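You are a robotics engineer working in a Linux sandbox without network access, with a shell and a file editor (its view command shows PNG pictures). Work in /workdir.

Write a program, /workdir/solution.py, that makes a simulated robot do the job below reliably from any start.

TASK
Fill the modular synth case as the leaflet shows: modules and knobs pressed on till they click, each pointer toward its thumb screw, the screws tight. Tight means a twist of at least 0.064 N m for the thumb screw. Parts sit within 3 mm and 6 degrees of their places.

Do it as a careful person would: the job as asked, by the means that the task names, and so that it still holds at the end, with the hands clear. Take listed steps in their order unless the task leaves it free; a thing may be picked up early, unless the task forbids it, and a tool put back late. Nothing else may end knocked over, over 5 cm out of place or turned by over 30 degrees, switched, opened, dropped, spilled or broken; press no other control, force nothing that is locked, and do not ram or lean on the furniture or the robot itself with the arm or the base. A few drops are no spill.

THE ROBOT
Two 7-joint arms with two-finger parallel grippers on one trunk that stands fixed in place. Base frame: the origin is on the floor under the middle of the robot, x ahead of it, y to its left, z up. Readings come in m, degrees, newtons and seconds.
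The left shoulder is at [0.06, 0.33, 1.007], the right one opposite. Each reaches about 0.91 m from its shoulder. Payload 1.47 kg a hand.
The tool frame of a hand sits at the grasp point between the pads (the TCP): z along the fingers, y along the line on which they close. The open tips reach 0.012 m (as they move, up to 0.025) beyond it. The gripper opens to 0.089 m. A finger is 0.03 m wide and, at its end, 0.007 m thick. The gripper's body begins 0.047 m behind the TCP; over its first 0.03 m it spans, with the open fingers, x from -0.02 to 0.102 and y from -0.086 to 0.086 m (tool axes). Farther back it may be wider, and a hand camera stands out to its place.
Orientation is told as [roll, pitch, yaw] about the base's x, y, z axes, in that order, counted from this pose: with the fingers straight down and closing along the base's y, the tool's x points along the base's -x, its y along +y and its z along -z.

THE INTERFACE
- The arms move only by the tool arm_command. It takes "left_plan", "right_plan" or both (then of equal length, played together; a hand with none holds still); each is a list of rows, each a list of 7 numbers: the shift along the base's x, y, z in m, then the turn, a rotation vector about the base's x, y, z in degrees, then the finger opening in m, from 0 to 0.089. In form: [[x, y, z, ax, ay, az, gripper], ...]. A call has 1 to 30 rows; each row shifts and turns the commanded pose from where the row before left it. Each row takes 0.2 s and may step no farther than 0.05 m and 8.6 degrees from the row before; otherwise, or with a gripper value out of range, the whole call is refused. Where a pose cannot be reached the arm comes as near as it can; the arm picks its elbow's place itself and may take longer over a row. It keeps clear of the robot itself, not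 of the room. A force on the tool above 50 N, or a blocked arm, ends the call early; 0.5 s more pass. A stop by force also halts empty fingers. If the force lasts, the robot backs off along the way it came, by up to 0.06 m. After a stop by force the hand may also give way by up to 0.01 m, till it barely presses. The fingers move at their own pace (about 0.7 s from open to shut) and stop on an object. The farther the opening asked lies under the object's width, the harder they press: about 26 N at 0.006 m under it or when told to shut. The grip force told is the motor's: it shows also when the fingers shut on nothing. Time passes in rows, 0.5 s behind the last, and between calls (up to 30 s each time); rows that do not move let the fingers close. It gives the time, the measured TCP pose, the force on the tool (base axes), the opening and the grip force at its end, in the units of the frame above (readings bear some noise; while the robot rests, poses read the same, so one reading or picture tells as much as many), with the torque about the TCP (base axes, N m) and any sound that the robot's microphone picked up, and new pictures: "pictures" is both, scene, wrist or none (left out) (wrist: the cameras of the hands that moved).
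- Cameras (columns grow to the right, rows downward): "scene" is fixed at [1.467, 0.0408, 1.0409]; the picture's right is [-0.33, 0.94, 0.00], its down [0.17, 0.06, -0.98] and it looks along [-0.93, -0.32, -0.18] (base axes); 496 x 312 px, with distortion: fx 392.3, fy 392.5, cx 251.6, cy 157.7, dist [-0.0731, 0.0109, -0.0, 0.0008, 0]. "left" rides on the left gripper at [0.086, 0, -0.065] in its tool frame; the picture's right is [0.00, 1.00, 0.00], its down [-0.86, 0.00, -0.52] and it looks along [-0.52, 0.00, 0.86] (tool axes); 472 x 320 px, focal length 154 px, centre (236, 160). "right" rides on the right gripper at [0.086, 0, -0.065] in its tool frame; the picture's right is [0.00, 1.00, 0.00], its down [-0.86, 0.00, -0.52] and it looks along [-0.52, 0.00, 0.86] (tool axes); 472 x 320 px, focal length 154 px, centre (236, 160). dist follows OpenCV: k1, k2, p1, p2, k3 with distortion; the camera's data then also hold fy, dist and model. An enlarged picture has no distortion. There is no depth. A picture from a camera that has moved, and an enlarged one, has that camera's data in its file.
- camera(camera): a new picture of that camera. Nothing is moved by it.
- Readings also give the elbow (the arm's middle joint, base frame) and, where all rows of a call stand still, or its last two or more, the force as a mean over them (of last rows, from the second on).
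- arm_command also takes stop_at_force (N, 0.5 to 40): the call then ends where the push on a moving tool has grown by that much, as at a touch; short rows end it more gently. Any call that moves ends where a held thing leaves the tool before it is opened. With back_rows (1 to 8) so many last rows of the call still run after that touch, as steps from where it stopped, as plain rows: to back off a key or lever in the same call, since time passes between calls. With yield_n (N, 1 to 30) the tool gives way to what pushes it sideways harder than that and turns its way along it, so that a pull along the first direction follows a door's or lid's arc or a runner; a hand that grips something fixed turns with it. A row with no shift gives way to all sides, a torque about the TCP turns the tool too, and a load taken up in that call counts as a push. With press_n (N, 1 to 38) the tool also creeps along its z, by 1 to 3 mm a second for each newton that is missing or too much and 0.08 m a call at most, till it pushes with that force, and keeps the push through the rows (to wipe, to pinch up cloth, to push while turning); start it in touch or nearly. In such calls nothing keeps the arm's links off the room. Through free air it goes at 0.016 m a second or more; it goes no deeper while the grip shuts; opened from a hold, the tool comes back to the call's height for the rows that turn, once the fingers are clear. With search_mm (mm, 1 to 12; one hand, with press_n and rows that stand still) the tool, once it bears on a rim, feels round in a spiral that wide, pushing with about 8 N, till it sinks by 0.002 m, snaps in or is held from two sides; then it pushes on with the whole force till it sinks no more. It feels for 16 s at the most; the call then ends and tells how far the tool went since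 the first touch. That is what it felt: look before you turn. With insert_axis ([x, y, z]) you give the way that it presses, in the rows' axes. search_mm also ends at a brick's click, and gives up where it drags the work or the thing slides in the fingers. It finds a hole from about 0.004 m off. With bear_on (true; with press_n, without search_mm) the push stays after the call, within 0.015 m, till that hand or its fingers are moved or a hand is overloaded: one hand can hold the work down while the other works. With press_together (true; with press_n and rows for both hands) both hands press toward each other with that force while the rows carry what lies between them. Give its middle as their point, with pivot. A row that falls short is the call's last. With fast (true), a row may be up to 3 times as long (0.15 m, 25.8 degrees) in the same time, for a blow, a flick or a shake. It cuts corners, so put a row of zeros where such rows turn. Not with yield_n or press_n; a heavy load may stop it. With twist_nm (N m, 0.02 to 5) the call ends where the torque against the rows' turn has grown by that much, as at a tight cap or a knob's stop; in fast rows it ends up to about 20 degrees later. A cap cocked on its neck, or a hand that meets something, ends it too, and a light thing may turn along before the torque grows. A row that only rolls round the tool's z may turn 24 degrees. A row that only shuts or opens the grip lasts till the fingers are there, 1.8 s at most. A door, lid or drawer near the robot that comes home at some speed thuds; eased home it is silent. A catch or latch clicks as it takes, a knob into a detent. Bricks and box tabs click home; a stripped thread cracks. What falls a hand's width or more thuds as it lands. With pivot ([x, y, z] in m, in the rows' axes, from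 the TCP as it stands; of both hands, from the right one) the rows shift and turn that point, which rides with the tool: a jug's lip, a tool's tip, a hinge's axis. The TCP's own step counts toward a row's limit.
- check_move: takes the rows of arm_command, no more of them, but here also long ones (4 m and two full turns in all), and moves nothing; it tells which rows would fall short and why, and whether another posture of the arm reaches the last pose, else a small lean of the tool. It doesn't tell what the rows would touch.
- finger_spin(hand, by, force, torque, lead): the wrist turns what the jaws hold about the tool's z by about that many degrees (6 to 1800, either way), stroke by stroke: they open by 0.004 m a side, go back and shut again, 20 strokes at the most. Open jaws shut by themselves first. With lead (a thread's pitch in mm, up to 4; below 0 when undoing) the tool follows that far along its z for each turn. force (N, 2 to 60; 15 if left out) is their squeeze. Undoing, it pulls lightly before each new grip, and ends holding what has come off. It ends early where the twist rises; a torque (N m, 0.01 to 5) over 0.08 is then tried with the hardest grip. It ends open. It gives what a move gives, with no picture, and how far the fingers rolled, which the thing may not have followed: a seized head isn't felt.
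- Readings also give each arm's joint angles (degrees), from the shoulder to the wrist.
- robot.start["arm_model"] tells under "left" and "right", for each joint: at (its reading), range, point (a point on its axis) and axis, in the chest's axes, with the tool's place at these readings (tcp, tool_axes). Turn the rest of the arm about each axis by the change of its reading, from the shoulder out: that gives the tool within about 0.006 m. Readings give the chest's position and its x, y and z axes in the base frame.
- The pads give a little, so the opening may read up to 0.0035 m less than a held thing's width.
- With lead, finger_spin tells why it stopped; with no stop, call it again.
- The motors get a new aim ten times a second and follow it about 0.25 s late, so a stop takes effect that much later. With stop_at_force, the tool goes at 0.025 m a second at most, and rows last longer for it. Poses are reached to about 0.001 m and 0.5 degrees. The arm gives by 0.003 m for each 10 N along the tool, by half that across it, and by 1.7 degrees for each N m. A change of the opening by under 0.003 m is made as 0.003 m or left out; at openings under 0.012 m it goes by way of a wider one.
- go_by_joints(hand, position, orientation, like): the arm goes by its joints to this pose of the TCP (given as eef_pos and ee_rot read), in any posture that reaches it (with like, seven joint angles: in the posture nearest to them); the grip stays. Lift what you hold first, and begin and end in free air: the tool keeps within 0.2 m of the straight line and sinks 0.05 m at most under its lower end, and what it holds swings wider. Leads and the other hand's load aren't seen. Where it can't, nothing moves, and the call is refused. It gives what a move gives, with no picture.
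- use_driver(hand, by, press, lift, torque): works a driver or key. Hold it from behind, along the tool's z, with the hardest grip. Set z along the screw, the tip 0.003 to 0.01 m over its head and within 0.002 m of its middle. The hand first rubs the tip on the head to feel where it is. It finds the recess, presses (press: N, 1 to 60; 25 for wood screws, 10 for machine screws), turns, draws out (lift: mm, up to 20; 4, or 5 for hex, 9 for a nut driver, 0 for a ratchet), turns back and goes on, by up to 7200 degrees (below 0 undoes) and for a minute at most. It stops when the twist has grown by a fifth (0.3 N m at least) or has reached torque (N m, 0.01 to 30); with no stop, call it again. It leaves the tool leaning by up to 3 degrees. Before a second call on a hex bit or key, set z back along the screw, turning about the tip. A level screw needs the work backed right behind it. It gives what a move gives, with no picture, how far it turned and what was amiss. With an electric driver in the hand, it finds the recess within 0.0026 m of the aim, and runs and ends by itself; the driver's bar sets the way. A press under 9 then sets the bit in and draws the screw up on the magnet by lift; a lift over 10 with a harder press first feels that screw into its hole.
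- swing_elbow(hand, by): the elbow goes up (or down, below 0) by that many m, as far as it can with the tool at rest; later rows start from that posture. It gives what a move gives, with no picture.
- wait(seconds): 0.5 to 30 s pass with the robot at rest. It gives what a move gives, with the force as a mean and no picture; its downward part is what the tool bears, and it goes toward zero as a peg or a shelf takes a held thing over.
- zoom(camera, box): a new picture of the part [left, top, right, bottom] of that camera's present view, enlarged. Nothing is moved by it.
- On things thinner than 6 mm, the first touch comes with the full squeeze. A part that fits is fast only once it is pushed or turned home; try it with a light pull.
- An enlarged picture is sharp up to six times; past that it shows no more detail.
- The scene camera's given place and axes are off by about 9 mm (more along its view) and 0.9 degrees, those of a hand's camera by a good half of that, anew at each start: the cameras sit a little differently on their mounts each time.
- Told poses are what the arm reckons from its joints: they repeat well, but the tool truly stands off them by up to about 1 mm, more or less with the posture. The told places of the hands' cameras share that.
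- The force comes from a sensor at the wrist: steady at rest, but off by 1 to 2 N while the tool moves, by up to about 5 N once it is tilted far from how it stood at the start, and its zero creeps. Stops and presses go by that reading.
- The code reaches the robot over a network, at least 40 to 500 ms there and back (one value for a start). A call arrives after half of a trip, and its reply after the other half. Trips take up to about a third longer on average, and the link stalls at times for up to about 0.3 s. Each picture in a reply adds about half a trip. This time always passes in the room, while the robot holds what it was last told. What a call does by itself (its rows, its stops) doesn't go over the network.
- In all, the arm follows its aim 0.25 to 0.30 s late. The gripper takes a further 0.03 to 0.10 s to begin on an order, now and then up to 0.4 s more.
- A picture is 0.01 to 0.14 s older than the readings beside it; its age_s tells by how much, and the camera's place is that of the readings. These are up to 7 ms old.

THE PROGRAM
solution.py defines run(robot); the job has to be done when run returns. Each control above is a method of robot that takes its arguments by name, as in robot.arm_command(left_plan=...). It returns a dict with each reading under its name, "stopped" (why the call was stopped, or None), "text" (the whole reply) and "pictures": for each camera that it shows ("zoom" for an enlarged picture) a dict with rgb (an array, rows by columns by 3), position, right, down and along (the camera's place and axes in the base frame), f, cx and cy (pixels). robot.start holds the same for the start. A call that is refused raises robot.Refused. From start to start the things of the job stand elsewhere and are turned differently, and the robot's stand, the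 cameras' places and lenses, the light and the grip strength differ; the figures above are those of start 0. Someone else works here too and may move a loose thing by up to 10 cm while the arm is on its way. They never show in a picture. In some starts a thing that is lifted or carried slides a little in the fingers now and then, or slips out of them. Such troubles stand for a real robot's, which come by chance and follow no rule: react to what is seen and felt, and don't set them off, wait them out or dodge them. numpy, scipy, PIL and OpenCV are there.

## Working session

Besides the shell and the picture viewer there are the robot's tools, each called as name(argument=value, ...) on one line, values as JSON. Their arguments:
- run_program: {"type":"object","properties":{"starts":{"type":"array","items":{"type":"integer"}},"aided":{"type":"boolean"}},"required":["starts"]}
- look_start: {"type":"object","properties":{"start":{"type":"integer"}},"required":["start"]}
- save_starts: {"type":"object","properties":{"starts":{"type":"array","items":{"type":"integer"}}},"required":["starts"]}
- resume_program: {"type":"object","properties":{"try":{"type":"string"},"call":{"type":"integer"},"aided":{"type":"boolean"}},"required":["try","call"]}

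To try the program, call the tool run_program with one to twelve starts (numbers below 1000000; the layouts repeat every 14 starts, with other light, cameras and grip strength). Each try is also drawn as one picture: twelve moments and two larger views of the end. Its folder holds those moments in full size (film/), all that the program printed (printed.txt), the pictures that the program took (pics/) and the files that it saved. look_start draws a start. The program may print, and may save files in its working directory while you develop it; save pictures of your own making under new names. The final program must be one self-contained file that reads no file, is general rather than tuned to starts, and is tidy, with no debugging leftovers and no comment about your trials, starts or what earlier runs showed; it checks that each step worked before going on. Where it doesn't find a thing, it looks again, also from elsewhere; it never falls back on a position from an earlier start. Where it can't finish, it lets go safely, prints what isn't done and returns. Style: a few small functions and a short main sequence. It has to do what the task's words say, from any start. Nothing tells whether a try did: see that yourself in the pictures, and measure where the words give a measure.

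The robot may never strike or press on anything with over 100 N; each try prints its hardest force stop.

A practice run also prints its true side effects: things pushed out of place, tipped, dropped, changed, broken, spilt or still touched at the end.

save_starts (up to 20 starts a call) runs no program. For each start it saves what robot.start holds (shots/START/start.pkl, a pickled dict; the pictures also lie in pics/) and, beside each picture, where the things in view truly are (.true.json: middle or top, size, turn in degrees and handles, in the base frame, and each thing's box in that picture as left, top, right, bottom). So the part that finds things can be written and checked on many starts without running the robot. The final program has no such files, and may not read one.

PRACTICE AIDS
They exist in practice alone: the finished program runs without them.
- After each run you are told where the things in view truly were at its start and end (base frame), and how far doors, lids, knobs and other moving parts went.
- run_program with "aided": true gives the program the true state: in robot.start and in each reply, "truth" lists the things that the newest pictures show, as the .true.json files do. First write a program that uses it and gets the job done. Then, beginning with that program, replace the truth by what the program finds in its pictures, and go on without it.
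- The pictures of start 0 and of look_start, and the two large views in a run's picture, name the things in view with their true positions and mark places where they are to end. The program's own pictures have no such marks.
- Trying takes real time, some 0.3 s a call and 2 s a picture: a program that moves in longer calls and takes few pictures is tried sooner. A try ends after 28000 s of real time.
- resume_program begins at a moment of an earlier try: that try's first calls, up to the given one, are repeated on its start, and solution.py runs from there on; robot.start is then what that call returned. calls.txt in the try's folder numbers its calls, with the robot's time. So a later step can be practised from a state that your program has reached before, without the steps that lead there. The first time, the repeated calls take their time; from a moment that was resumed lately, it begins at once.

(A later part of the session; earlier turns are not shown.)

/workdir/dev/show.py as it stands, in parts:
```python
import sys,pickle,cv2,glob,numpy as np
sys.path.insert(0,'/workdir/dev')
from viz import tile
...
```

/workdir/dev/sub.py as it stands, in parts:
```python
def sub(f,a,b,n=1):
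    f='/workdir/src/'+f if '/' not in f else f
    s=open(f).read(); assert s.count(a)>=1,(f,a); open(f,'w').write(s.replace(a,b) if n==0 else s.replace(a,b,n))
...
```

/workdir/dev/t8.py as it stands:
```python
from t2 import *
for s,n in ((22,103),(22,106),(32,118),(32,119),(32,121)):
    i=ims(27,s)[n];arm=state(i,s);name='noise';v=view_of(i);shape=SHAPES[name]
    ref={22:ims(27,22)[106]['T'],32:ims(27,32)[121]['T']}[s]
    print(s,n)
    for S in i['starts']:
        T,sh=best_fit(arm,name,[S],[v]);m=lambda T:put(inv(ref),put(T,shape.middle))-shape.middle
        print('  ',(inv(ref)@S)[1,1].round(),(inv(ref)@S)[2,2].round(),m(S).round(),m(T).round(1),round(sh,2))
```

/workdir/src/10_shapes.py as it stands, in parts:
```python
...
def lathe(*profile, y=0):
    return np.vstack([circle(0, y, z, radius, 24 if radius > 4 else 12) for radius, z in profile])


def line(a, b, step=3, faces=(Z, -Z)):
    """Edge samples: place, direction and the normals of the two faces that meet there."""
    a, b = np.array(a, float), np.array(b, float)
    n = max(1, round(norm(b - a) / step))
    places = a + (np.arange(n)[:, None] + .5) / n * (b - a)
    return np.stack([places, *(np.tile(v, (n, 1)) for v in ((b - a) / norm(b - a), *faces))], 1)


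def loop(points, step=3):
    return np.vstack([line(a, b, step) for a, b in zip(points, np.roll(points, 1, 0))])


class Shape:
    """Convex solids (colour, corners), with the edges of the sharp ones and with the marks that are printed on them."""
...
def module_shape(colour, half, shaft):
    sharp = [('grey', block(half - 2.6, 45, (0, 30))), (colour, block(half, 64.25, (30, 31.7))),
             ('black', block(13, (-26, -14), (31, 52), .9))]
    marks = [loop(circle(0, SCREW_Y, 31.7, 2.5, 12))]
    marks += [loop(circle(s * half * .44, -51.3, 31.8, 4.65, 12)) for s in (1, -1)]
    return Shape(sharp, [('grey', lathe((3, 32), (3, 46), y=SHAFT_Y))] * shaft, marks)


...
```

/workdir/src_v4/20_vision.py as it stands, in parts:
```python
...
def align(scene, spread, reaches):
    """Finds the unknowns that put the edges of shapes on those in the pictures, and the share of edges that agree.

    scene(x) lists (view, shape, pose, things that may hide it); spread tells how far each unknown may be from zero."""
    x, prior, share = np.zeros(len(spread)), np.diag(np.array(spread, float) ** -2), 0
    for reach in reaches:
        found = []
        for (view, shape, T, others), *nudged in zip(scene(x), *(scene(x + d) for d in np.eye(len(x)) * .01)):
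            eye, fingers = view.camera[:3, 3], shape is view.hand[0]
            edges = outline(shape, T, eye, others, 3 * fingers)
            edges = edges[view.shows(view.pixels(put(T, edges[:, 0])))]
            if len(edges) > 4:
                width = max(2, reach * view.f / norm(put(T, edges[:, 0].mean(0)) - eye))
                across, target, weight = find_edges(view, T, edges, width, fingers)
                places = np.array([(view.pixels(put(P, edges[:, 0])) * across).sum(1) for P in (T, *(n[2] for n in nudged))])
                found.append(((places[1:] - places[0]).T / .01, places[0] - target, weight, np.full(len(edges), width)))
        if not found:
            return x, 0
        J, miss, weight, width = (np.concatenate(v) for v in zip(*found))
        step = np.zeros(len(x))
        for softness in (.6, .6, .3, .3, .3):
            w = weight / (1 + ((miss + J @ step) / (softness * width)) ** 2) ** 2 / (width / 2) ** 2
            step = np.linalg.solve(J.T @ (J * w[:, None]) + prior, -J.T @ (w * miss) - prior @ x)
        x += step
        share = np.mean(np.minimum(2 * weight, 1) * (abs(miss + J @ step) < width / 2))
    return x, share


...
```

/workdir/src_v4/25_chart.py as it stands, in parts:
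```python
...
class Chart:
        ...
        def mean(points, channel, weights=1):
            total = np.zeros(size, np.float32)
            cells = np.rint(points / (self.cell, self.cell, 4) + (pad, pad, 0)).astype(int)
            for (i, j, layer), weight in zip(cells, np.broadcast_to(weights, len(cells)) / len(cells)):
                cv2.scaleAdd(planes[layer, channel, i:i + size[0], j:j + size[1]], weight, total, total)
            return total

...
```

```bash
cd /workdir && python - <<'E'
import sys; sys.path.insert(0,'/workdir/dev')
from sub import *
sub('20_vision.py',"""                found.append(((places[1:] - places[0]).T / .01, places[0] - target, weight, np.full(len(edges), width)))
""","""                rarity = (across @ inv(across.T @ across / len(edges) + .05 * np.eye(2)) * across).sum(1)
                found.append(((places[1:] - places[0]).T / .01, places[0] - target, weight, np.full(len(edges), width), rarity))
""")
sub('20_vision.py',"J, miss, weight, width = ","J, miss, weight, width, rarity = ")
sub('20_vision.py',"share = np.mean(np.minimum(2 * weight, 1) * (abs(miss + J @ step) < width / 2))","share = np.average(np.minimum(2 * weight, 1) * (abs(miss + J @ step) < width / 2), weights=rarity + 1e-9)")
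E
cd dev; python t8.py > /tmp/a.txt; cd ..; python - <<'E'
import sys; sys.path.insert(0,'/workdir/dev')
from sub import *
sub('10_shapes.py',"""def loop(points, step=3):
    return np.vstack([line(a, b, step) for""","""def loop(points, step=3, faces=(Z, -Z)):
    return np.vstack([line(a, b, step, faces) for""")
sub('10_shapes.py',"""for s in (1, -1)]
    return Shape(sharp, [('grey', lathe((3, 32)""","""for s in (1, -1)]
    marks += [loop([(x, 45, 29), (x, 45, 0), (x, -45, 0), (x, -45, 29)], 3, (X, -X)) for x in (half - 2.6, 2.6 - half)]
    return Shape(sharp, [('grey', lathe((3, 32)""")
E
cd dev; python t8.py > /tmp/b.txt; paste /tmp/a.txt /tmp/b.txt | awk -F'\t' '{n=split($2,a," "); print $1, "|", a[n]}' | sed 's/\[[^]]*\] *\[/[/' | grep -v " 0.0 \["
```

```text
22 103 | 103
   -1.0 1.0 [-0.2 -7.7  0.2] 0.53 | 0.56
   -1.0 1.0 [-0.3 -0.9  0.1] 0.59 | 0.6
   1.0 1.0 [-0.2 24.   0.3] 0.51 | 0.55
   -1.0 1.0 [ -0.1 -15.6   0.1] 0.53 | 0.55
   1.0 1.0 [-0.1 13.4  0.3] 0.54 | 0.59
   -1.0 1.0 [-0.1  8.4  0.3] 0.57 | 0.61
   1.0 1.0 [-0.1  6.2  0.3] 0.56 | 0.57
   1.0 1.0 [-0.1 -1.4  0.2] 0.54 | 0.57
   -1.0 1.0 [ 0.3 -7.3  0.2] 0.62 | 0.59
22 106 | 106
   -1.0 1.0 [-0.1 -7.1 -0.1] 0.61 | 0.61
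   -1.0 1.0 [-0.3 -1.1 -0.1] 0.68 | 0.62
   -1.0 1.0 [ -0.2 -11.8  -0.1] 0.57 | 0.55
   1.0 1.0 [-0.2 21.9 -0. ] 0.56 | 0.55
   -1.0 1.0 [ -0.  -12.3   3. ] 0.37 | 0.38
   1.0 1.0 [-0.2 17.8 -0. ] 0.61 | 0.62
   1.0 1.0 [-0.1  9.1 -0.1] 0.57 | 0.56
   1.0 1.0 [-0.1 -0.  -0.1] 0.62 | 0.59
   -1.0 1.0 [ 0.6 -7.2 -0.1] 0.64 | 0.64
32 118 | 118
   1.0 1.0 [ 0.4 11.2 -1.1] 0.45 | 0.52
   1.0 1.0 [-0.   0.7  0.2] 0.58 | 0.57
   -1.0 1.0 [  0.1 -28.6   0.3] 0.62 | 0.56
   1.0 1.0 [ 0.1 16.   0.1] 0.42 | 0.41
   -1.0 1.0 [  0.1 -19.9   0.3] 0.45 | 0.45
   1.0 1.0 [-0.  -8.9  0.3] 0.57 | 0.51
   -1.0 1.0 [  0.1 -12.8   0.2] 0.54 | 0.45
   -1.0 1.0 [ 0.3 -6.9 -0.7] 0.4 | 0.45
   1.0 1.0 [-0.   0.7  0.2] 0.59 | 0.57
32 119 | 119
   1.0 1.0 [0.1 0.1 0.3] 0.54 | 0.56
   -1.0 1.0 [  0.4 -30.9   0.8] 0.4 | 0.42
   1.0 1.0 [0.1 8.2 0.3] 0.34 | 0.42
   -1.0 1.0 [  0.2 -24.7   0.9] 0.33 | 0.4
   1.0 1.0 [ -0.  -10.9   0.9] 0.4 | 0.37
   -1.0 1.0 [0.2 0.1 0.3] 0.5 | 0.54
   -1.0 1.0 [  0.4 -18.7   0.7] 0.34 | 0.48
   1.0 1.0 [ 0.  14.8  0.4] 0.34 | 0.39
   1.0 1.0 [0.1 0.1 0.3] 0.54 | 0.56
32 121 | 121
   1.0 1.0 [-0.  -0.3  0. ] 0.73 | 0.74
   -1.0 1.0 [  0.1 -28.5   0.1] 0.62 | 0.64
   -1.0 1.0 [  0.  -37.3   0.1] 0.53 | 0.53
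   1.0 1.0 [-0.  -6.4  0. ] 0.52 | 0.53
   -1.0 1.0 [  0.1 -40.5   0.1] 0.52 | 0.56
   -1.0 1.0 [ -0.  -22.9   0.1] 0.49 | 0.64
   1.0 1.0 [  0.1 -44.5   0.2] 0.53 | 0.52
   1.0 1.0 [ -0.  -12.5   0. ] 0.54 | 0.56
   -1.0 1.0 [  0.3 -28.2   0.4] 0.57 | 0.63
```

```bash
cd /workdir && ls && wc -l src/*.py && diff -r src src_v4 | head -150
```

```text
build.sh
dev
lst.py
mont.py
pics
runs
shots
solution.py
src
src_v1
src_v2
src_v3
src_v4
start0
   65 src/00_head.py
  169 src/10_shapes.py
  107 src/20_vision.py
  113 src/25_chart.py
   61 src/30_arm.py
  166 src/35_hand.py
  150 src/40_plan.py
  233 src/45_look.py
  226 src/50_skills.py
   83 src/60_main.py
 1373 total
diff -r src/10_shapes.py src_v4/10_shapes.py
28,29c28,29
< def loop(points, step=3, faces=(Z, -Z)):
<     return np.vstack([line(a, b, step, faces) for a, b in zip(points, np.roll(points, 1, 0))])
---
> def loop(points, step=3):
>     return np.vstack([line(a, b, step) for a, b in zip(points, np.roll(points, 1, 0))])
79d78
<     marks += [loop([(x, 45, 29), (x, 45, 0), (x, -45, 0), (x, -45, 29)], 3, (X, -X)) for x in (half - 2.6, 2.6 - half)]
110c109
< WIDEST, GAPE, SPIN_REACH = 88, 9, 712
---
> WIDEST, GAPE, CRUISE, SPIN_REACH = 88, 9, 85, 712
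117d115
< LOOSE = ('case', *BAYS, 'block', *KNOBS, *SCREWS)
diff -r src/20_vision.py src_v4/20_vision.py
81,82c81
<                 rarity = (across @ inv(across.T @ across / len(edges) + .05 * np.eye(2)) * across).sum(1)
<                 found.append(((places[1:] - places[0]).T / .01, places[0] - target, weight, np.full(len(edges), width), rarity))
---
>                 found.append(((places[1:] - places[0]).T / .01, places[0] - target, weight, np.full(len(edges), width)))
85c84
<         J, miss, weight, width, rarity = (np.concatenate(v) for v in zip(*found))
---
>         J, miss, weight, width = (np.concatenate(v) for v in zip(*found))
91c90
<         share = np.average(np.minimum(2 * weight, 1) * (abs(miss + J @ step) < width / 2), weights=rarity + 1e-9)
---
>         share = np.mean(np.minimum(2 * weight, 1) * (abs(miss + J @ step) < width / 2))
diff -r src/35_hand.py src_v4/35_hand.py
78,84c78,79
<     def cruise(self):
<         """A height above the table that is clear of everything on it."""
<         tops = [put(self.places[name], SHAPES[name].corners)[:, 2].max() for name in LOOSE if name in self.places and name != self.held]
<         return max([0, *tops - self.places['table'][2, 3] - 60]) + 85
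< 
<     def raised(self, tools, height=None):
<         """The tool poses, lifted till the hand and its load are at a height above the table, or pass over everything."""
---
>     def raised(self, tools, height=CRUISE):
>         """The tool poses, lifted till the hand and its load pass over everything on the table."""
87c82
<         tools[:, 2, 3] = np.maximum(tools[:, 2, 3], self.places['table'][2, 3] + (height or self.cruise()) - lowest)
---
>         tools[:, 2, 3] = np.maximum(tools[:, 2, 3], self.places['table'][2, 3] + height - lowest)
129c124
<         levels = np.array([self.raised(shift(z=-999) @ path, height) for height in np.linspace(self.cruise(), 25, 7)])
---
>         levels = np.array([self.raised(shift(z=-999) @ path, height) for height in range(CRUISE, 30, -10)])
diff -r src/40_plan.py src_v4/40_plan.py
90,95c90,96
< def fingertip_pose(arm, name):
<     """The pose of the shut hand with its lowest edge on the top of a thing, and the posture for it."""
<     body = put(arm.places[name] @ SHAPES[name].frames[0], block(*SHAPES[name].halves[0]))
<     spot = np.r_[body.mean(0)[:2] + 10 * (name in BAYS) * arm.places[name][:2, 1], body[:, 2].max()]
<     slants = product(range(20, 65, 5), [0]) if name in BAYS else product(range(0, 45, 5), (0, 45, -45, 90))
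<     tools = np.array([lean(heading(spot - arm.linkage.shoulder), tilt, roll) for tilt, roll in slants])
---
> def plan_tow(arm, name):
>     """The pose of the shut hand with its lowest edge on the top of a far module, and the free way toward the robot."""
>     shape, T = SHAPES[name], arm.places[name]
>     body = put(T @ shape.frames[0], block(*shape.halves[0]))
>     spot = put(T, (0, 10, 15))
>     azimuth = heading(spot - arm.linkage.shoulder)
>     tools = np.array([lean(azimuth, tilt) for tilt in range(20, 65, 5)])
98c99
<         tool[:3, 3] = spot - tips[tips[:, 2] < tips[:, 2].min() + .5].mean(0)
---
>         tool[:3, 3] = np.r_[spot[:2], body[:, 2].max()] - tips[tips[:, 2] < tips[:, 2].min() + .5].mean(0)
100c101,103
<     if room.max() < 2:
---
>     ways = np.arange(0, 70, 5)[:, None] * put(turn(Z, azimuth), -X)
>     free = separation(np.array([shift(*way) @ T @ shape.frames for way in ways]), shape.halves, arm.things(name, 'table')) > 5
>     if room.max() < 2 or not free[2]:
102,119c105
<     best = np.argmax((room > 2) * np.minimum(q[:, 3], 45))
<     return tools[best], q[best]
< 
< 
< def plan_tow(arm, name):
<     """Where the finger tips take a thing, and the shift that draws it, or rolls it, to a roomier and handier place."""
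<     shape, T, others = SHAPES[name], arm.places[name], arm.things(name, 'table')
<     tool, q = fingertip_pose(arm, name)
<     ways = np.array([shift(*way) for length in range(10, 70 if name in BAYS else 30, 5) for way in circle(0, 0, 0, length)])
<     room = arm.room(ways @ shift(z=-3) @ tool, np.tile(q, (len(ways), 1)), 0, others)
<     room = np.minimum(room + 3, separation(ways[:, None] @ T @ shape.frames, shape.halves, others))
<     squeeze = np.minimum.accumulate(room.reshape(-1, 24).clip(None, 4)).ravel()
<     ways = ways[:, :3, 3]
<     ends = ways + put(T, shape.middle)
<     crowd = hidden((ends[:, None] + circle(0, 0, 0, 24)).reshape(-1, 3), 1e5 * Z, others).reshape(-1, 24).mean(1)
<     skid = (name not in BAYS) * abs(ways @ T[:3, 2]) / norm(ways, axis=1)
<     distance = norm((ends - arm.linkage.shoulder)[:, :2], axis=1)
<     return tool, ways[np.argmax(10 * squeeze - 100 * crowd - 60 * skid ** 2 - .2 * abs(distance - 540) + .1 * norm(ways, axis=1))]
---
>     return tools[np.argmax((room > 2) * np.minimum(q[:, 3], 45))], ways[np.cumprod(free[1:]).sum()]
diff -r src/45_look.py src_v4/45_look.py
4a5
> LOOSE = ('case', *BAYS, 'block', *KNOBS, *SCREWS)
54,55c55,56
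<     """The cells on which the middle of a thing may rest: within reach, on a wide top, and clear of all but much smaller things."""
<     others = [thing for thing in arm.things(name, *arm.riders(name)) if thing[0].radius > .6 * SHAPES[name].radius]
---
>     """The cells on which the middle of a thing may rest: within reach, on a wide top, and clear of the other things."""
>     others = arm.things(name, *arm.riders(name))
104a106
>     before = {name: arm.places.pop(name) for name in names if name in arm.places}
105a108,109
>         if name in before:
>             arm.places[name] = before[name]
107c111,113
<         if not found:
---
>         for T in ranked(arm, name, views, found)[:1]:
>             arm.note(name, best_fit(arm, name, [T], views)[0] if name == 'case' else T)
>         if name not in arm.places:
109,110d114
<         T = ranked(arm, name, views, found)[0]
<         arm.places[name] = best_fit(arm, name, [T], views)[0] if name == 'case' else T
158c162
<     return best_fit(arm, name, [*(start for _, start in sorted(found, key=lambda s: -s[0])), T], [view])
---
>     return best_fit(arm, name, [start for _, start in sorted(found, key=lambda s: -s[0])], [view])
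187c191
<     best, found = arm.places[name], False
---
>     best = None
195,197c199,202
<                 best, fair, found = T, share, True
<     arm.note(name, best)
<     return found
---
>                 best, fair = T, share
>     if best is not None:
>         arm.note(name, best)
>     return best is not None
203a209,210
>     if arm.failures > 1:
>         take_stock(arm, views, [other for other in LOOSE if other not in (*arm.bases, name)])
diff -r src/50_skills.py src_v4/50_skills.py
16,18c16
<     across = (arm.places[name] @ tool)[:3, 1]
<     above = shift(*35 * (Z - across[2] * across)) @ arm.places[name] @ tool
<     arm.travel(above)
---
>     arm.travel(arm.places[name] @ tool)
20c18
<     arm.settle(above)
---
>     arm.settle(shift(z=35) @ arm.places[name] @ tool)
```

```bash
cd /workdir && cat src/00_head.py src/10_shapes.py
```

```text
"""Fills the modular synth case with the right arm. Lengths are in mm, angles in degrees."""
from contextlib import suppress
from functools import cache
from itertools import islice, product

import cv2
import numpy as np
from numpy.linalg import inv, norm
from scipy.ndimage import gaussian_filter1d, maximum_filter1d
from scipy.spatial import ConvexHull
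from scipy.spatial.transform import Rotation


class Trouble(Exception):
    """A step did not work."""


# ---------------------------------------------------------------- poses

X, Y, Z = np.eye(3)
DOWN = np.diag([1., -1, -1, 1])


def pose(point=(0, 0, 0), axes=np.eye(3)):
    T = np.eye(4)
    T[:3, :3], T[:3, 3] = axes, point
    return T


def shift(x=0, y=0, z=0):
    return pose((x, y, z))


def twist(v):
    return pose(v[:3], Rotation.from_rotvec(v[3:], degrees=True).as_matrix())


def turn(axis, angle):
    return twist(np.r_[0, 0, 0, axis * angle])


def put(T, points):
    return np.asarray(points) @ T[:3, :3].T + T[:3, 3]


def gap(A, B):
    """The shift and the turn that lead from pose A to pose B, in the base's axes."""
    spin = Rotation.from_matrix(B[..., :3, :3] @ np.swapaxes(A[..., :3, :3], -1, -2))
    return np.concatenate([B[..., :3, 3] - A[..., :3, 3], spin.as_rotvec(degrees=True)], -1)


def near(A, B, distance, angle):
    d = gap(A, B)
    return norm(d[:3]) < distance and norm(d[3:]) < angle


def heading(v):
    return np.degrees(np.arctan2(v[1], v[0]))


def lean(azimuth, tilt, roll=0):
    """Tool axes with the fingers tilted from straight down toward the azimuth."""
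    return turn(Z, azimuth) @ turn(Y, -tilt) @ turn(Z, roll) @ DOWN


# ---------------------------------------------------------------- shapes

def block(x, y, z, bevel=0):
    """Corners of a box; a single number is a half size about zero."""
    spans = np.array([(-s, s) if np.isscalar(s) else s for s in (x, y, z)], float)
    corners = np.array(list(product(*spans)))
    inward = np.sign(spans.mean(1) - corners) * bevel
    return np.vstack([corners + inward * (1 - axis) for axis in np.eye(3)])


def circle(x, y, z, radius, n=24):
    a = np.arange(n) * 2 * np.pi / n
    return np.c_[x + radius * np.cos(a), y + radius * np.sin(a), np.full(n, z)]


def lathe(*profile, y=0):
    return np.vstack([circle(0, y, z, radius, 24 if radius > 4 else 12) for radius, z in profile])


def line(a, b, step=3, faces=(Z, -Z)):
    """Edge samples: place, direction and the normals of the two faces that meet there."""
    a, b = np.array(a, float), np.array(b, float)
    n = max(1, round(norm(b - a) / step))
    places = a + (np.arange(n)[:, None] + .5) / n * (b - a)
    return np.stack([places, *(np.tile(v, (n, 1)) for v in ((b - a) / norm(b - a), *faces))], 1)


def loop(points, step=3, faces=(Z, -Z)):
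    return np.vstack([line(a, b, step, faces) for a, b in zip(points, np.roll(points, 1, 0))])


class Shape:
    """Convex solids (colour, corners), with the edges of the sharp ones and with the marks that are printed on them."""

    def __init__(self, sharp, blunt=(), marks=(), step=3):
        self.colours, hulls = zip(*((colour, ConvexHull(corners)) for colour, corners in (*sharp, *blunt)))
        self.planes = [np.unique(h.equations.round(6), axis=0) for h in hulls]
        self.frames = np.array([pose((h.max_bound + h.min_bound) / 2) for h in hulls])
        self.halves = np.array([(h.max_bound - h.min_bound) / 2 for h in hulls])
        self.corners = np.vstack([h.points[h.vertices] for h in hulls])
        self.middle = (self.corners.max(0) + self.corners.min(0)) / 2
        self.radius = norm(self.corners - self.middle, axis=1).max()
        edges = [np.zeros((0, 4, 3)), *marks]
        for hull in hulls[:len(sharp)]:
            normals = hull.equations[:, :3]
            for (i, k), j in np.ndenumerate(hull.neighbors):
                if i < j and normals[i] @ normals[j] < .9999:
                    edges.append(line(*hull.points[np.delete(hull.simplices[i], k)], step, normals[[i, j]]))
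        self.edges = np.vstack(edges)

    def crossings(self, starts, ends):
        """Where the lines from the starts (0) to the ends (1) enter and leave each solid."""
        spans = []
        for planes in self.planes:
            outside = starts @ planes[:, :3].T + planes[:, 3] + .15
            rate = (ends - starts) @ planes[:, :3].T + 1e-9
            spans.append([np.where(rate < 0, -outside / rate, -np.inf).max(1), np.where(rate > 0, -outside / rate, np.inf).min(1)])
        return np.swapaxes(spans, 0, 1)


def case_shape():
    marks = [loop(circle(x, SCREW_Y, 38, 1.65, 12)) for x in BAYS.values()]
    for s in (1, -1):
        marks += [line((-72, s * y, 38), (72, s * y, 38), 4) for y in (48.6, 66.7)]
        marks += [loop(circle(s * x, -51.3, 40.2, 4.65, 12)) for x in (85, 98.2)]
        marks += [line((s * 76.4, y - 7, 40), (s * 76.4, y + 7, 40)) for y in (57, -57)]
    cheeks = [('brown', block(x, 69, (0, 44), 1)) for x in ((-119, -107), (107, 119))]
    walls = [('grey', block(107, y, (0, 37.2))) for y in ((-66.7, -48.5), (48.5, 66.7))]
    walls += [('black', block(x, 64.2, (0, 40))) for x in ((-107, -76.4), (76.4, 107))]
    walls += [(None, block((x - 2, x + 2), 48.5, (0, 34))) for x in DIVIDERS] + [(None, block(107, 60, (0, 8)))]
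    return Shape(cheeks, walls, marks, 4)


def module_shape(colour, half, shaft):
    sharp = [('grey', block(half - 2.6, 45, (0, 30))), (colour, block(half, 64.25, (30, 31.7))),
             ('black', block(13, (-26, -14), (31, 52), .9))]
    marks = [loop(circle(0, SCREW_Y, 31.7, 2.5, 12))]
    marks += [loop(circle(s * half * .44, -51.3, 31.8, 4.65, 12)) for s in (1, -1)]
    marks += [loop([(x, 45, 29), (x, 45, 0), (x, -45, 0), (x, -45, 29)], 3, (X, -X)) for x in (half - 2.6, 2.6 - half)]
    return Shape(sharp, [('grey', lathe((3, 32), (3, 46), y=SHAFT_Y))] * shaft, marks)


def knob_shape(colour):
    marks = [line((x, .8, 17.1), (x, 9.2, 17.1), .8) for x in (-.95, .95)] + [loop(circle(0, 0, 17, 9.2)), loop(circle(0, 0, 0, 3.2))]
    return Shape([(colour, lathe((9.8, 0), (9.8, 16), (9.2, 17)))], [('grey', block(1, (0, 9.2), (16, 17.2)))], marks, 2)


def finger_shape(x, y, z, radius):
    """A flat piece of a finger, its end at z with rounded corners."""
    rim = np.vstack([circle(s * (x - radius), z - radius, 0, radius, 16) for s in (1, -1)])[:, :2]
    return np.array([(u, v, w) for (u, w), v in product([*rim, (x, z - 38), (-x, z - 38)], y)])


def finger_tip(opening):
    """How far the finger tips reach beyond the TCP."""
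    return np.sqrt(55 ** 2 - (opening / 2 - 9) ** 2) - 29.7


@cache
def hand_shape(opening):
    y, z = opening / 2, finger_tip(opening)
    sharp, blunt = [], [block(26, 52, (-80, -46)), block(38, 52, (-150, -80)), block((-60, -30), 18, (-119, -80))]
    for side in ((1, 1, 1), (1, -1, 1)):
        sharp += [side * finger_shape(half, (y + a, y + b), z - back, r) for half, a, b, back, r in FINGER]
        blunt += [side * block(15, (y + 2, y + 20), (z - 66, z - 38)), side * block(8, (y + 15, y + 43), (z - 88, z - 46))]
    return Shape([('black', s) for s in sharp], [('black', s) for s in blunt], (), 1)


FINGER = [(14.6, 0, 1.5, 1, 3), (16, 1.5, 6.9, 0, 4), (8.5, 6.9, 12.9, 7.5, 7)]
WIDEST, GAPE, SPIN_REACH = 88, 9, 712
POSTURE_LIMITS = (-90, -40, -25, 30, -125, -35, -180), (90, 180, 25, 180, 125, 180, 180)
MIDDLE_POSTURE = np.array([25, 10, 0, 100, 0, 70])
SCREW_Y, SHAFT_Y, DIVIDERS = 56, 18, (-15.24, 25.4)
BAYS = {'oscillator': -45.72, 'noise': 5.08, 'filter': 50.8}
KNOBS = {'blue knob': 'oscillator', 'red knob': 'filter'}
SCREWS = ('screw 1', 'screw 2', 'screw 3')
LOOSE = ('case', *BAYS, 'block', *KNOBS, *SCREWS)
SEATS = {**{name: ('case', shift(x, 0, 8)) for name, x in BAYS.items()},
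         **{name: (module, shift(0, SCREW_Y, 31.7)) for name, module in zip(SCREWS, BAYS)},
         **{name: (module, shift(0, SHAFT_Y, 34.5)) for name, module in KNOBS.items()}}
SCREW = [('grey', lathe((7.3, 0), (7.9, .7), (7.9, 12.3), (7.3, 13))), ('steel', lathe((.9, -8), (1.9, -6.6), (1.9, 0)))]
SHAPES = {
    'leaflet': Shape([('grey', block(210, (0, 320), (-3, 0)))], [(None, block(208, (2, 318), (-150, -2)))], (), 8),
    'case': case_shape(),
    'oscillator': module_shape('blue', 30.3, True),
    'noise': module_shape('green', 20.15, False),
    'filter': module_shape('red', 25.2, True),
    'block': Shape([('brown', block(54, 18, (0, 16)))], (), [loop(circle(x, 0, 16, 2.6, 12)) for x in (-36, 0, 36)]),
    **{name: knob_shape(name.split()[0]) for name in KNOBS},
    **dict.fromkeys(SCREWS, Shape(SCREW, (), [loop(circle(0, 0, z, 7.25), .5) for z in (-.1, 13)], 1)),
    'fence': Shape([], [(None, block((-2000, 0), (0, 320), (-150, 0)))]),
    'wall': Shape([], [(None, block(2000, (205, 700), 2000)), (None, block(2000, (0, 205), (0, 4)))]),
    'table': Shape([], [(None, block(2000, 2000, (-500, -3)))]),
}
WRIST = Shape([], [(None, s) for s in (block((70, 110), 22, (-100, -60)), block((30, 95), 10, (-150, -90)), block(44, 44, (-250, -150)))])


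def separation(frames, halves, things):
    """The least gap between the things (shape, pose) and each set of boxes (frames, half sizes); below zero they overlap."""
    if len(frames) > 200:
        return np.concatenate([separation(part, halves, things) for part in np.array_split(frames, 2)])
    others = inv(np.vstack([T @ shape.frames for shape, T in things]))
    sizes = np.vstack([shape.halves for shape, _ in things])
    middles = np.tensordot(frames[..., 3], others[:, :3], (-1, -1))
    gaps = norm(np.maximum(abs(middles) - sizes, 0), axis=-1) - norm(halves, axis=1)[:, None]
    i, j, k = np.nonzero(gaps < 20)
    R = others[k, :3, :3] @ frames[i, j, :3, :3]
    own = R.transpose(0, 2, 1)
    axes = np.concatenate([0 * own + np.eye(3), own, np.cross(np.eye(3)[:, None], own[:, None]).reshape(-1, 9, 3)], 1)
    spans = abs(axes @ middles[i, j, k, :, None]) - abs(axes) @ sizes[k, :, None] - abs(axes @ R) @ halves[j, :, None]
    lengths = norm(axes, axis=2)
    gaps[i, j, k] = np.where(lengths > .05, spans[..., 0] / (lengths + 1e-9), -99).max(1)
    return gaps.min((1, 2))


def resting(shape, T):
    """The pose of a shape that is turned so and touches a level top under its middle."""
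    return shift(*-put(T, shape.middle)[:2], -put(T, shape.corners)[:, 2].min()) @ T


def rests(name, teetering=False):
    """The ways in which a thing can rest on a level top, the usual one first; also those from which it tips into one of them."""
    if name == 'leaflet':
        return [turn(X, 56)]
    tilts = {**dict.fromkeys(SCREWS, [90, 180] + teetering * [115]), **dict.fromkeys(KNOBS, [0, 90, 180] + teetering * [25, 115]),
             **dict.fromkeys(BAYS, [0, 85, -85])}
    return [resting(SHAPES[name], turn(Y, a)) for a in tilts.get(name, [0])]
```

```bash
cd /workdir && cat src/20_vision.py
```

```text
# ---------------------------------------------------------------- fitting shapes to pictures

class View:
    """A picture of the hand's camera, with the camera's pose and the hand that may hide things in it."""

    def __init__(self, picture, camera, hand):
        self.rgb = picture['rgb'].astype(np.float32)
        self.f, self.centre = picture['f'], np.array([picture['cx'], picture['cy']]) - .5
        self.camera, self.hand = camera, hand

    def pixels(self, points):
        p = put(inv(self.camera), points)
        return p[..., :2] / np.maximum(p[..., 2:], 1) * self.f + self.centre

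    def shows(self, pixels):
        return ((pixels > 2) & (pixels < np.array(self.rgb.shape[1::-1]) - 3)).all(-1)

    def unhidden(self):
        """One at the pixels that the hand does not cover, else zero."""
        rows, columns = self.rgb.shape[:2]
        u, v = np.meshgrid(np.arange(4, columns, 8), np.arange(4, rows, 8))
        rays = put(self.camera, np.stack([u - self.centre[0], v - self.centre[1], 0 * u + self.f], -1).reshape(-1, 3))
        free = ~hidden(rays, self.camera[:3, 3], [self.hand]).reshape(u.shape)
        return cv2.resize(cv2.erode(free.astype(np.float32), np.ones((3, 3))), (columns, rows))

    def sample(self, pixels):
        return cv2.remap(self.rgb, pixels.astype(np.float32), None, cv2.INTER_LINEAR, borderMode=cv2.BORDER_REPLICATE)


def hidden(points, eye, things, beyond=0):
    """Whether the things cut the lines of sight to the points, or their sequels by that many lengths."""
    cut = np.zeros(len(points), bool)
    for shape, T in things:
        enter, leave = shape.crossings(put(inv(T), points), put(inv(T), eye))
        cut |= (np.maximum(enter, -beyond) < np.minimum(leave, 1)).any(0)
    return cut


def outline(shape, T, eye, others=(), beyond=0):
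    """The outline and the marks of a shape, as far as they can be seen from the eye."""
    rays = put(inv(T), eye) - shape.edges[:, 0]
    one, other = np.einsum('nfi,ni->fn', shape.edges[:, 2:], rays / norm(rays, axis=1)[:, None])
    edges = shape.edges[(one * other < 0) & ((one != -other) | (abs(one) > .3))]
    return edges[~hidden(put(T, edges[:, 0]), eye, [(shape, T), *others], beyond)]


def find_edges(view, T, edges, reach, dark):
    """Looks across each edge for the picture's own: gives its normal, its place along that, and its strength."""
    at, ahead, out = (view.pixels(put(T, edges[:, 0] + .1 * v)) for v in (0, edges[:, 1], edges[:, 2] + edges[:, 3]))
    along = (ahead - at) / (norm(ahead - at, axis=1)[:, None] + 1e-9)
    across = along[:, ::-1] * (-1, 1)
    across[((out - at) * across).sum(1) < 0] *= -1
    step = max(.5, reach / 12)
    offsets = np.arange(-16, 17) * step
    spots = at[:, None] + offsets[:, None] * across[:, None]
    profile = np.mean([view.sample(spots + k * max(1, step) * along[:, None]) for k in range(-2, 3)], 0)
    slope = gaussian_filter1d(profile, max(1, .8 / step), axis=1, order=1)
    strength = np.maximum(slope.mean(2), 0) if dark else norm(slope, axis=2)
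    peaks = (strength >= np.roll(strength, 1, 1)) & (strength >= np.roll(strength, -1, 1)) & (abs(offsets) <= reach)
    best = np.argmax(peaks * np.sqrt(strength) * np.exp(-(offsets / reach) ** 2), 1).clip(1, 31)
    a, b, c = (strength[np.arange(len(at)), best + k] for k in (-1, 0, 1))
    offset = offsets[best] + step * np.clip(.5 * (a - c) / np.minimum(a - 2 * b + c, -1e-6), -.5, .5)
    return across, (at * across).sum(1) + offset, peaks.any(1) * np.clip(b / 4, 0, 1)


def align(scene, spread, reaches):
    """Finds the unknowns that put the edges of shapes on those in the pictures, and the share of edges that agree.

    scene(x) lists (view, shape, pose, things that may hide it); spread tells how far each unknown may be from zero."""
    x, prior, share = np.zeros(len(spread)), np.diag(np.array(spread, float) ** -2), 0
    for reach in reaches:
        found = []
        for (view, shape, T, others), *nudged in zip(scene(x), *(scene(x + d) for d in np.eye(len(x)) * .01)):
            eye, fingers = view.camera[:3, 3], shape is view.hand[0]
            edges = outline(shape, T, eye, others, 3 * fingers)
            edges = edges[view.shows(view.pixels(put(T, edges[:, 0])))]
            if len(edges) > 4:
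                width = max(2, reach * view.f / norm(put(T, edges[:, 0].mean(0)) - eye))
                across, target, weight = find_edges(view, T, edges, width, fingers)
                places = np.array([(view.pixels(put(P, edges[:, 0])) * across).sum(1) for P in (T, *(n[2] for n in nudged))])
                rarity = (across @ inv(across.T @ across / len(edges) + .05 * np.eye(2)) * across).sum(1)
                found.append(((places[1:] - places[0]).T / .01, places[0] - target, weight, np.full(len(edges), width), rarity))
        if not found:
            return x, 0
        J, miss, weight, width, rarity = (np.concatenate(v) for v in zip(*found))
        step = np.zeros(len(x))
        for softness in (.6, .6, .3, .3, .3):
            w = weight / (1 + ((miss + J @ step) / (softness * width)) ** 2) ** 2 / (width / 2) ** 2
            step = np.linalg.solve(J.T @ (J * w[:, None]) + prior, -J.T @ (w * miss) - prior @ x)
        x += step
        share = np.average(np.minimum(2 * weight, 1) * (abs(miss + J @ step) < width / 2), weights=rarity + 1e-9)
    return x, share


def fit(parts, T, views, others, spread, reaches, axes=np.eye(4)):
    """Refines the pose of a thing made of parts (shape, pose on it); spread is told along and about the axes given."""
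    frame = pose(put(T, parts[0][0].middle), axes[:3, :3])
    local = inv(frame) @ T

    def scene(x):
        things = [(shape, frame @ twist(x) @ local @ seat) for shape, seat in parts]
        return [(view, *thing, [view.hand, *things, *others]) for view in views for thing in things]

    x, share = align(scene, spread, reaches)
    return frame @ twist(x) @ local, share
```

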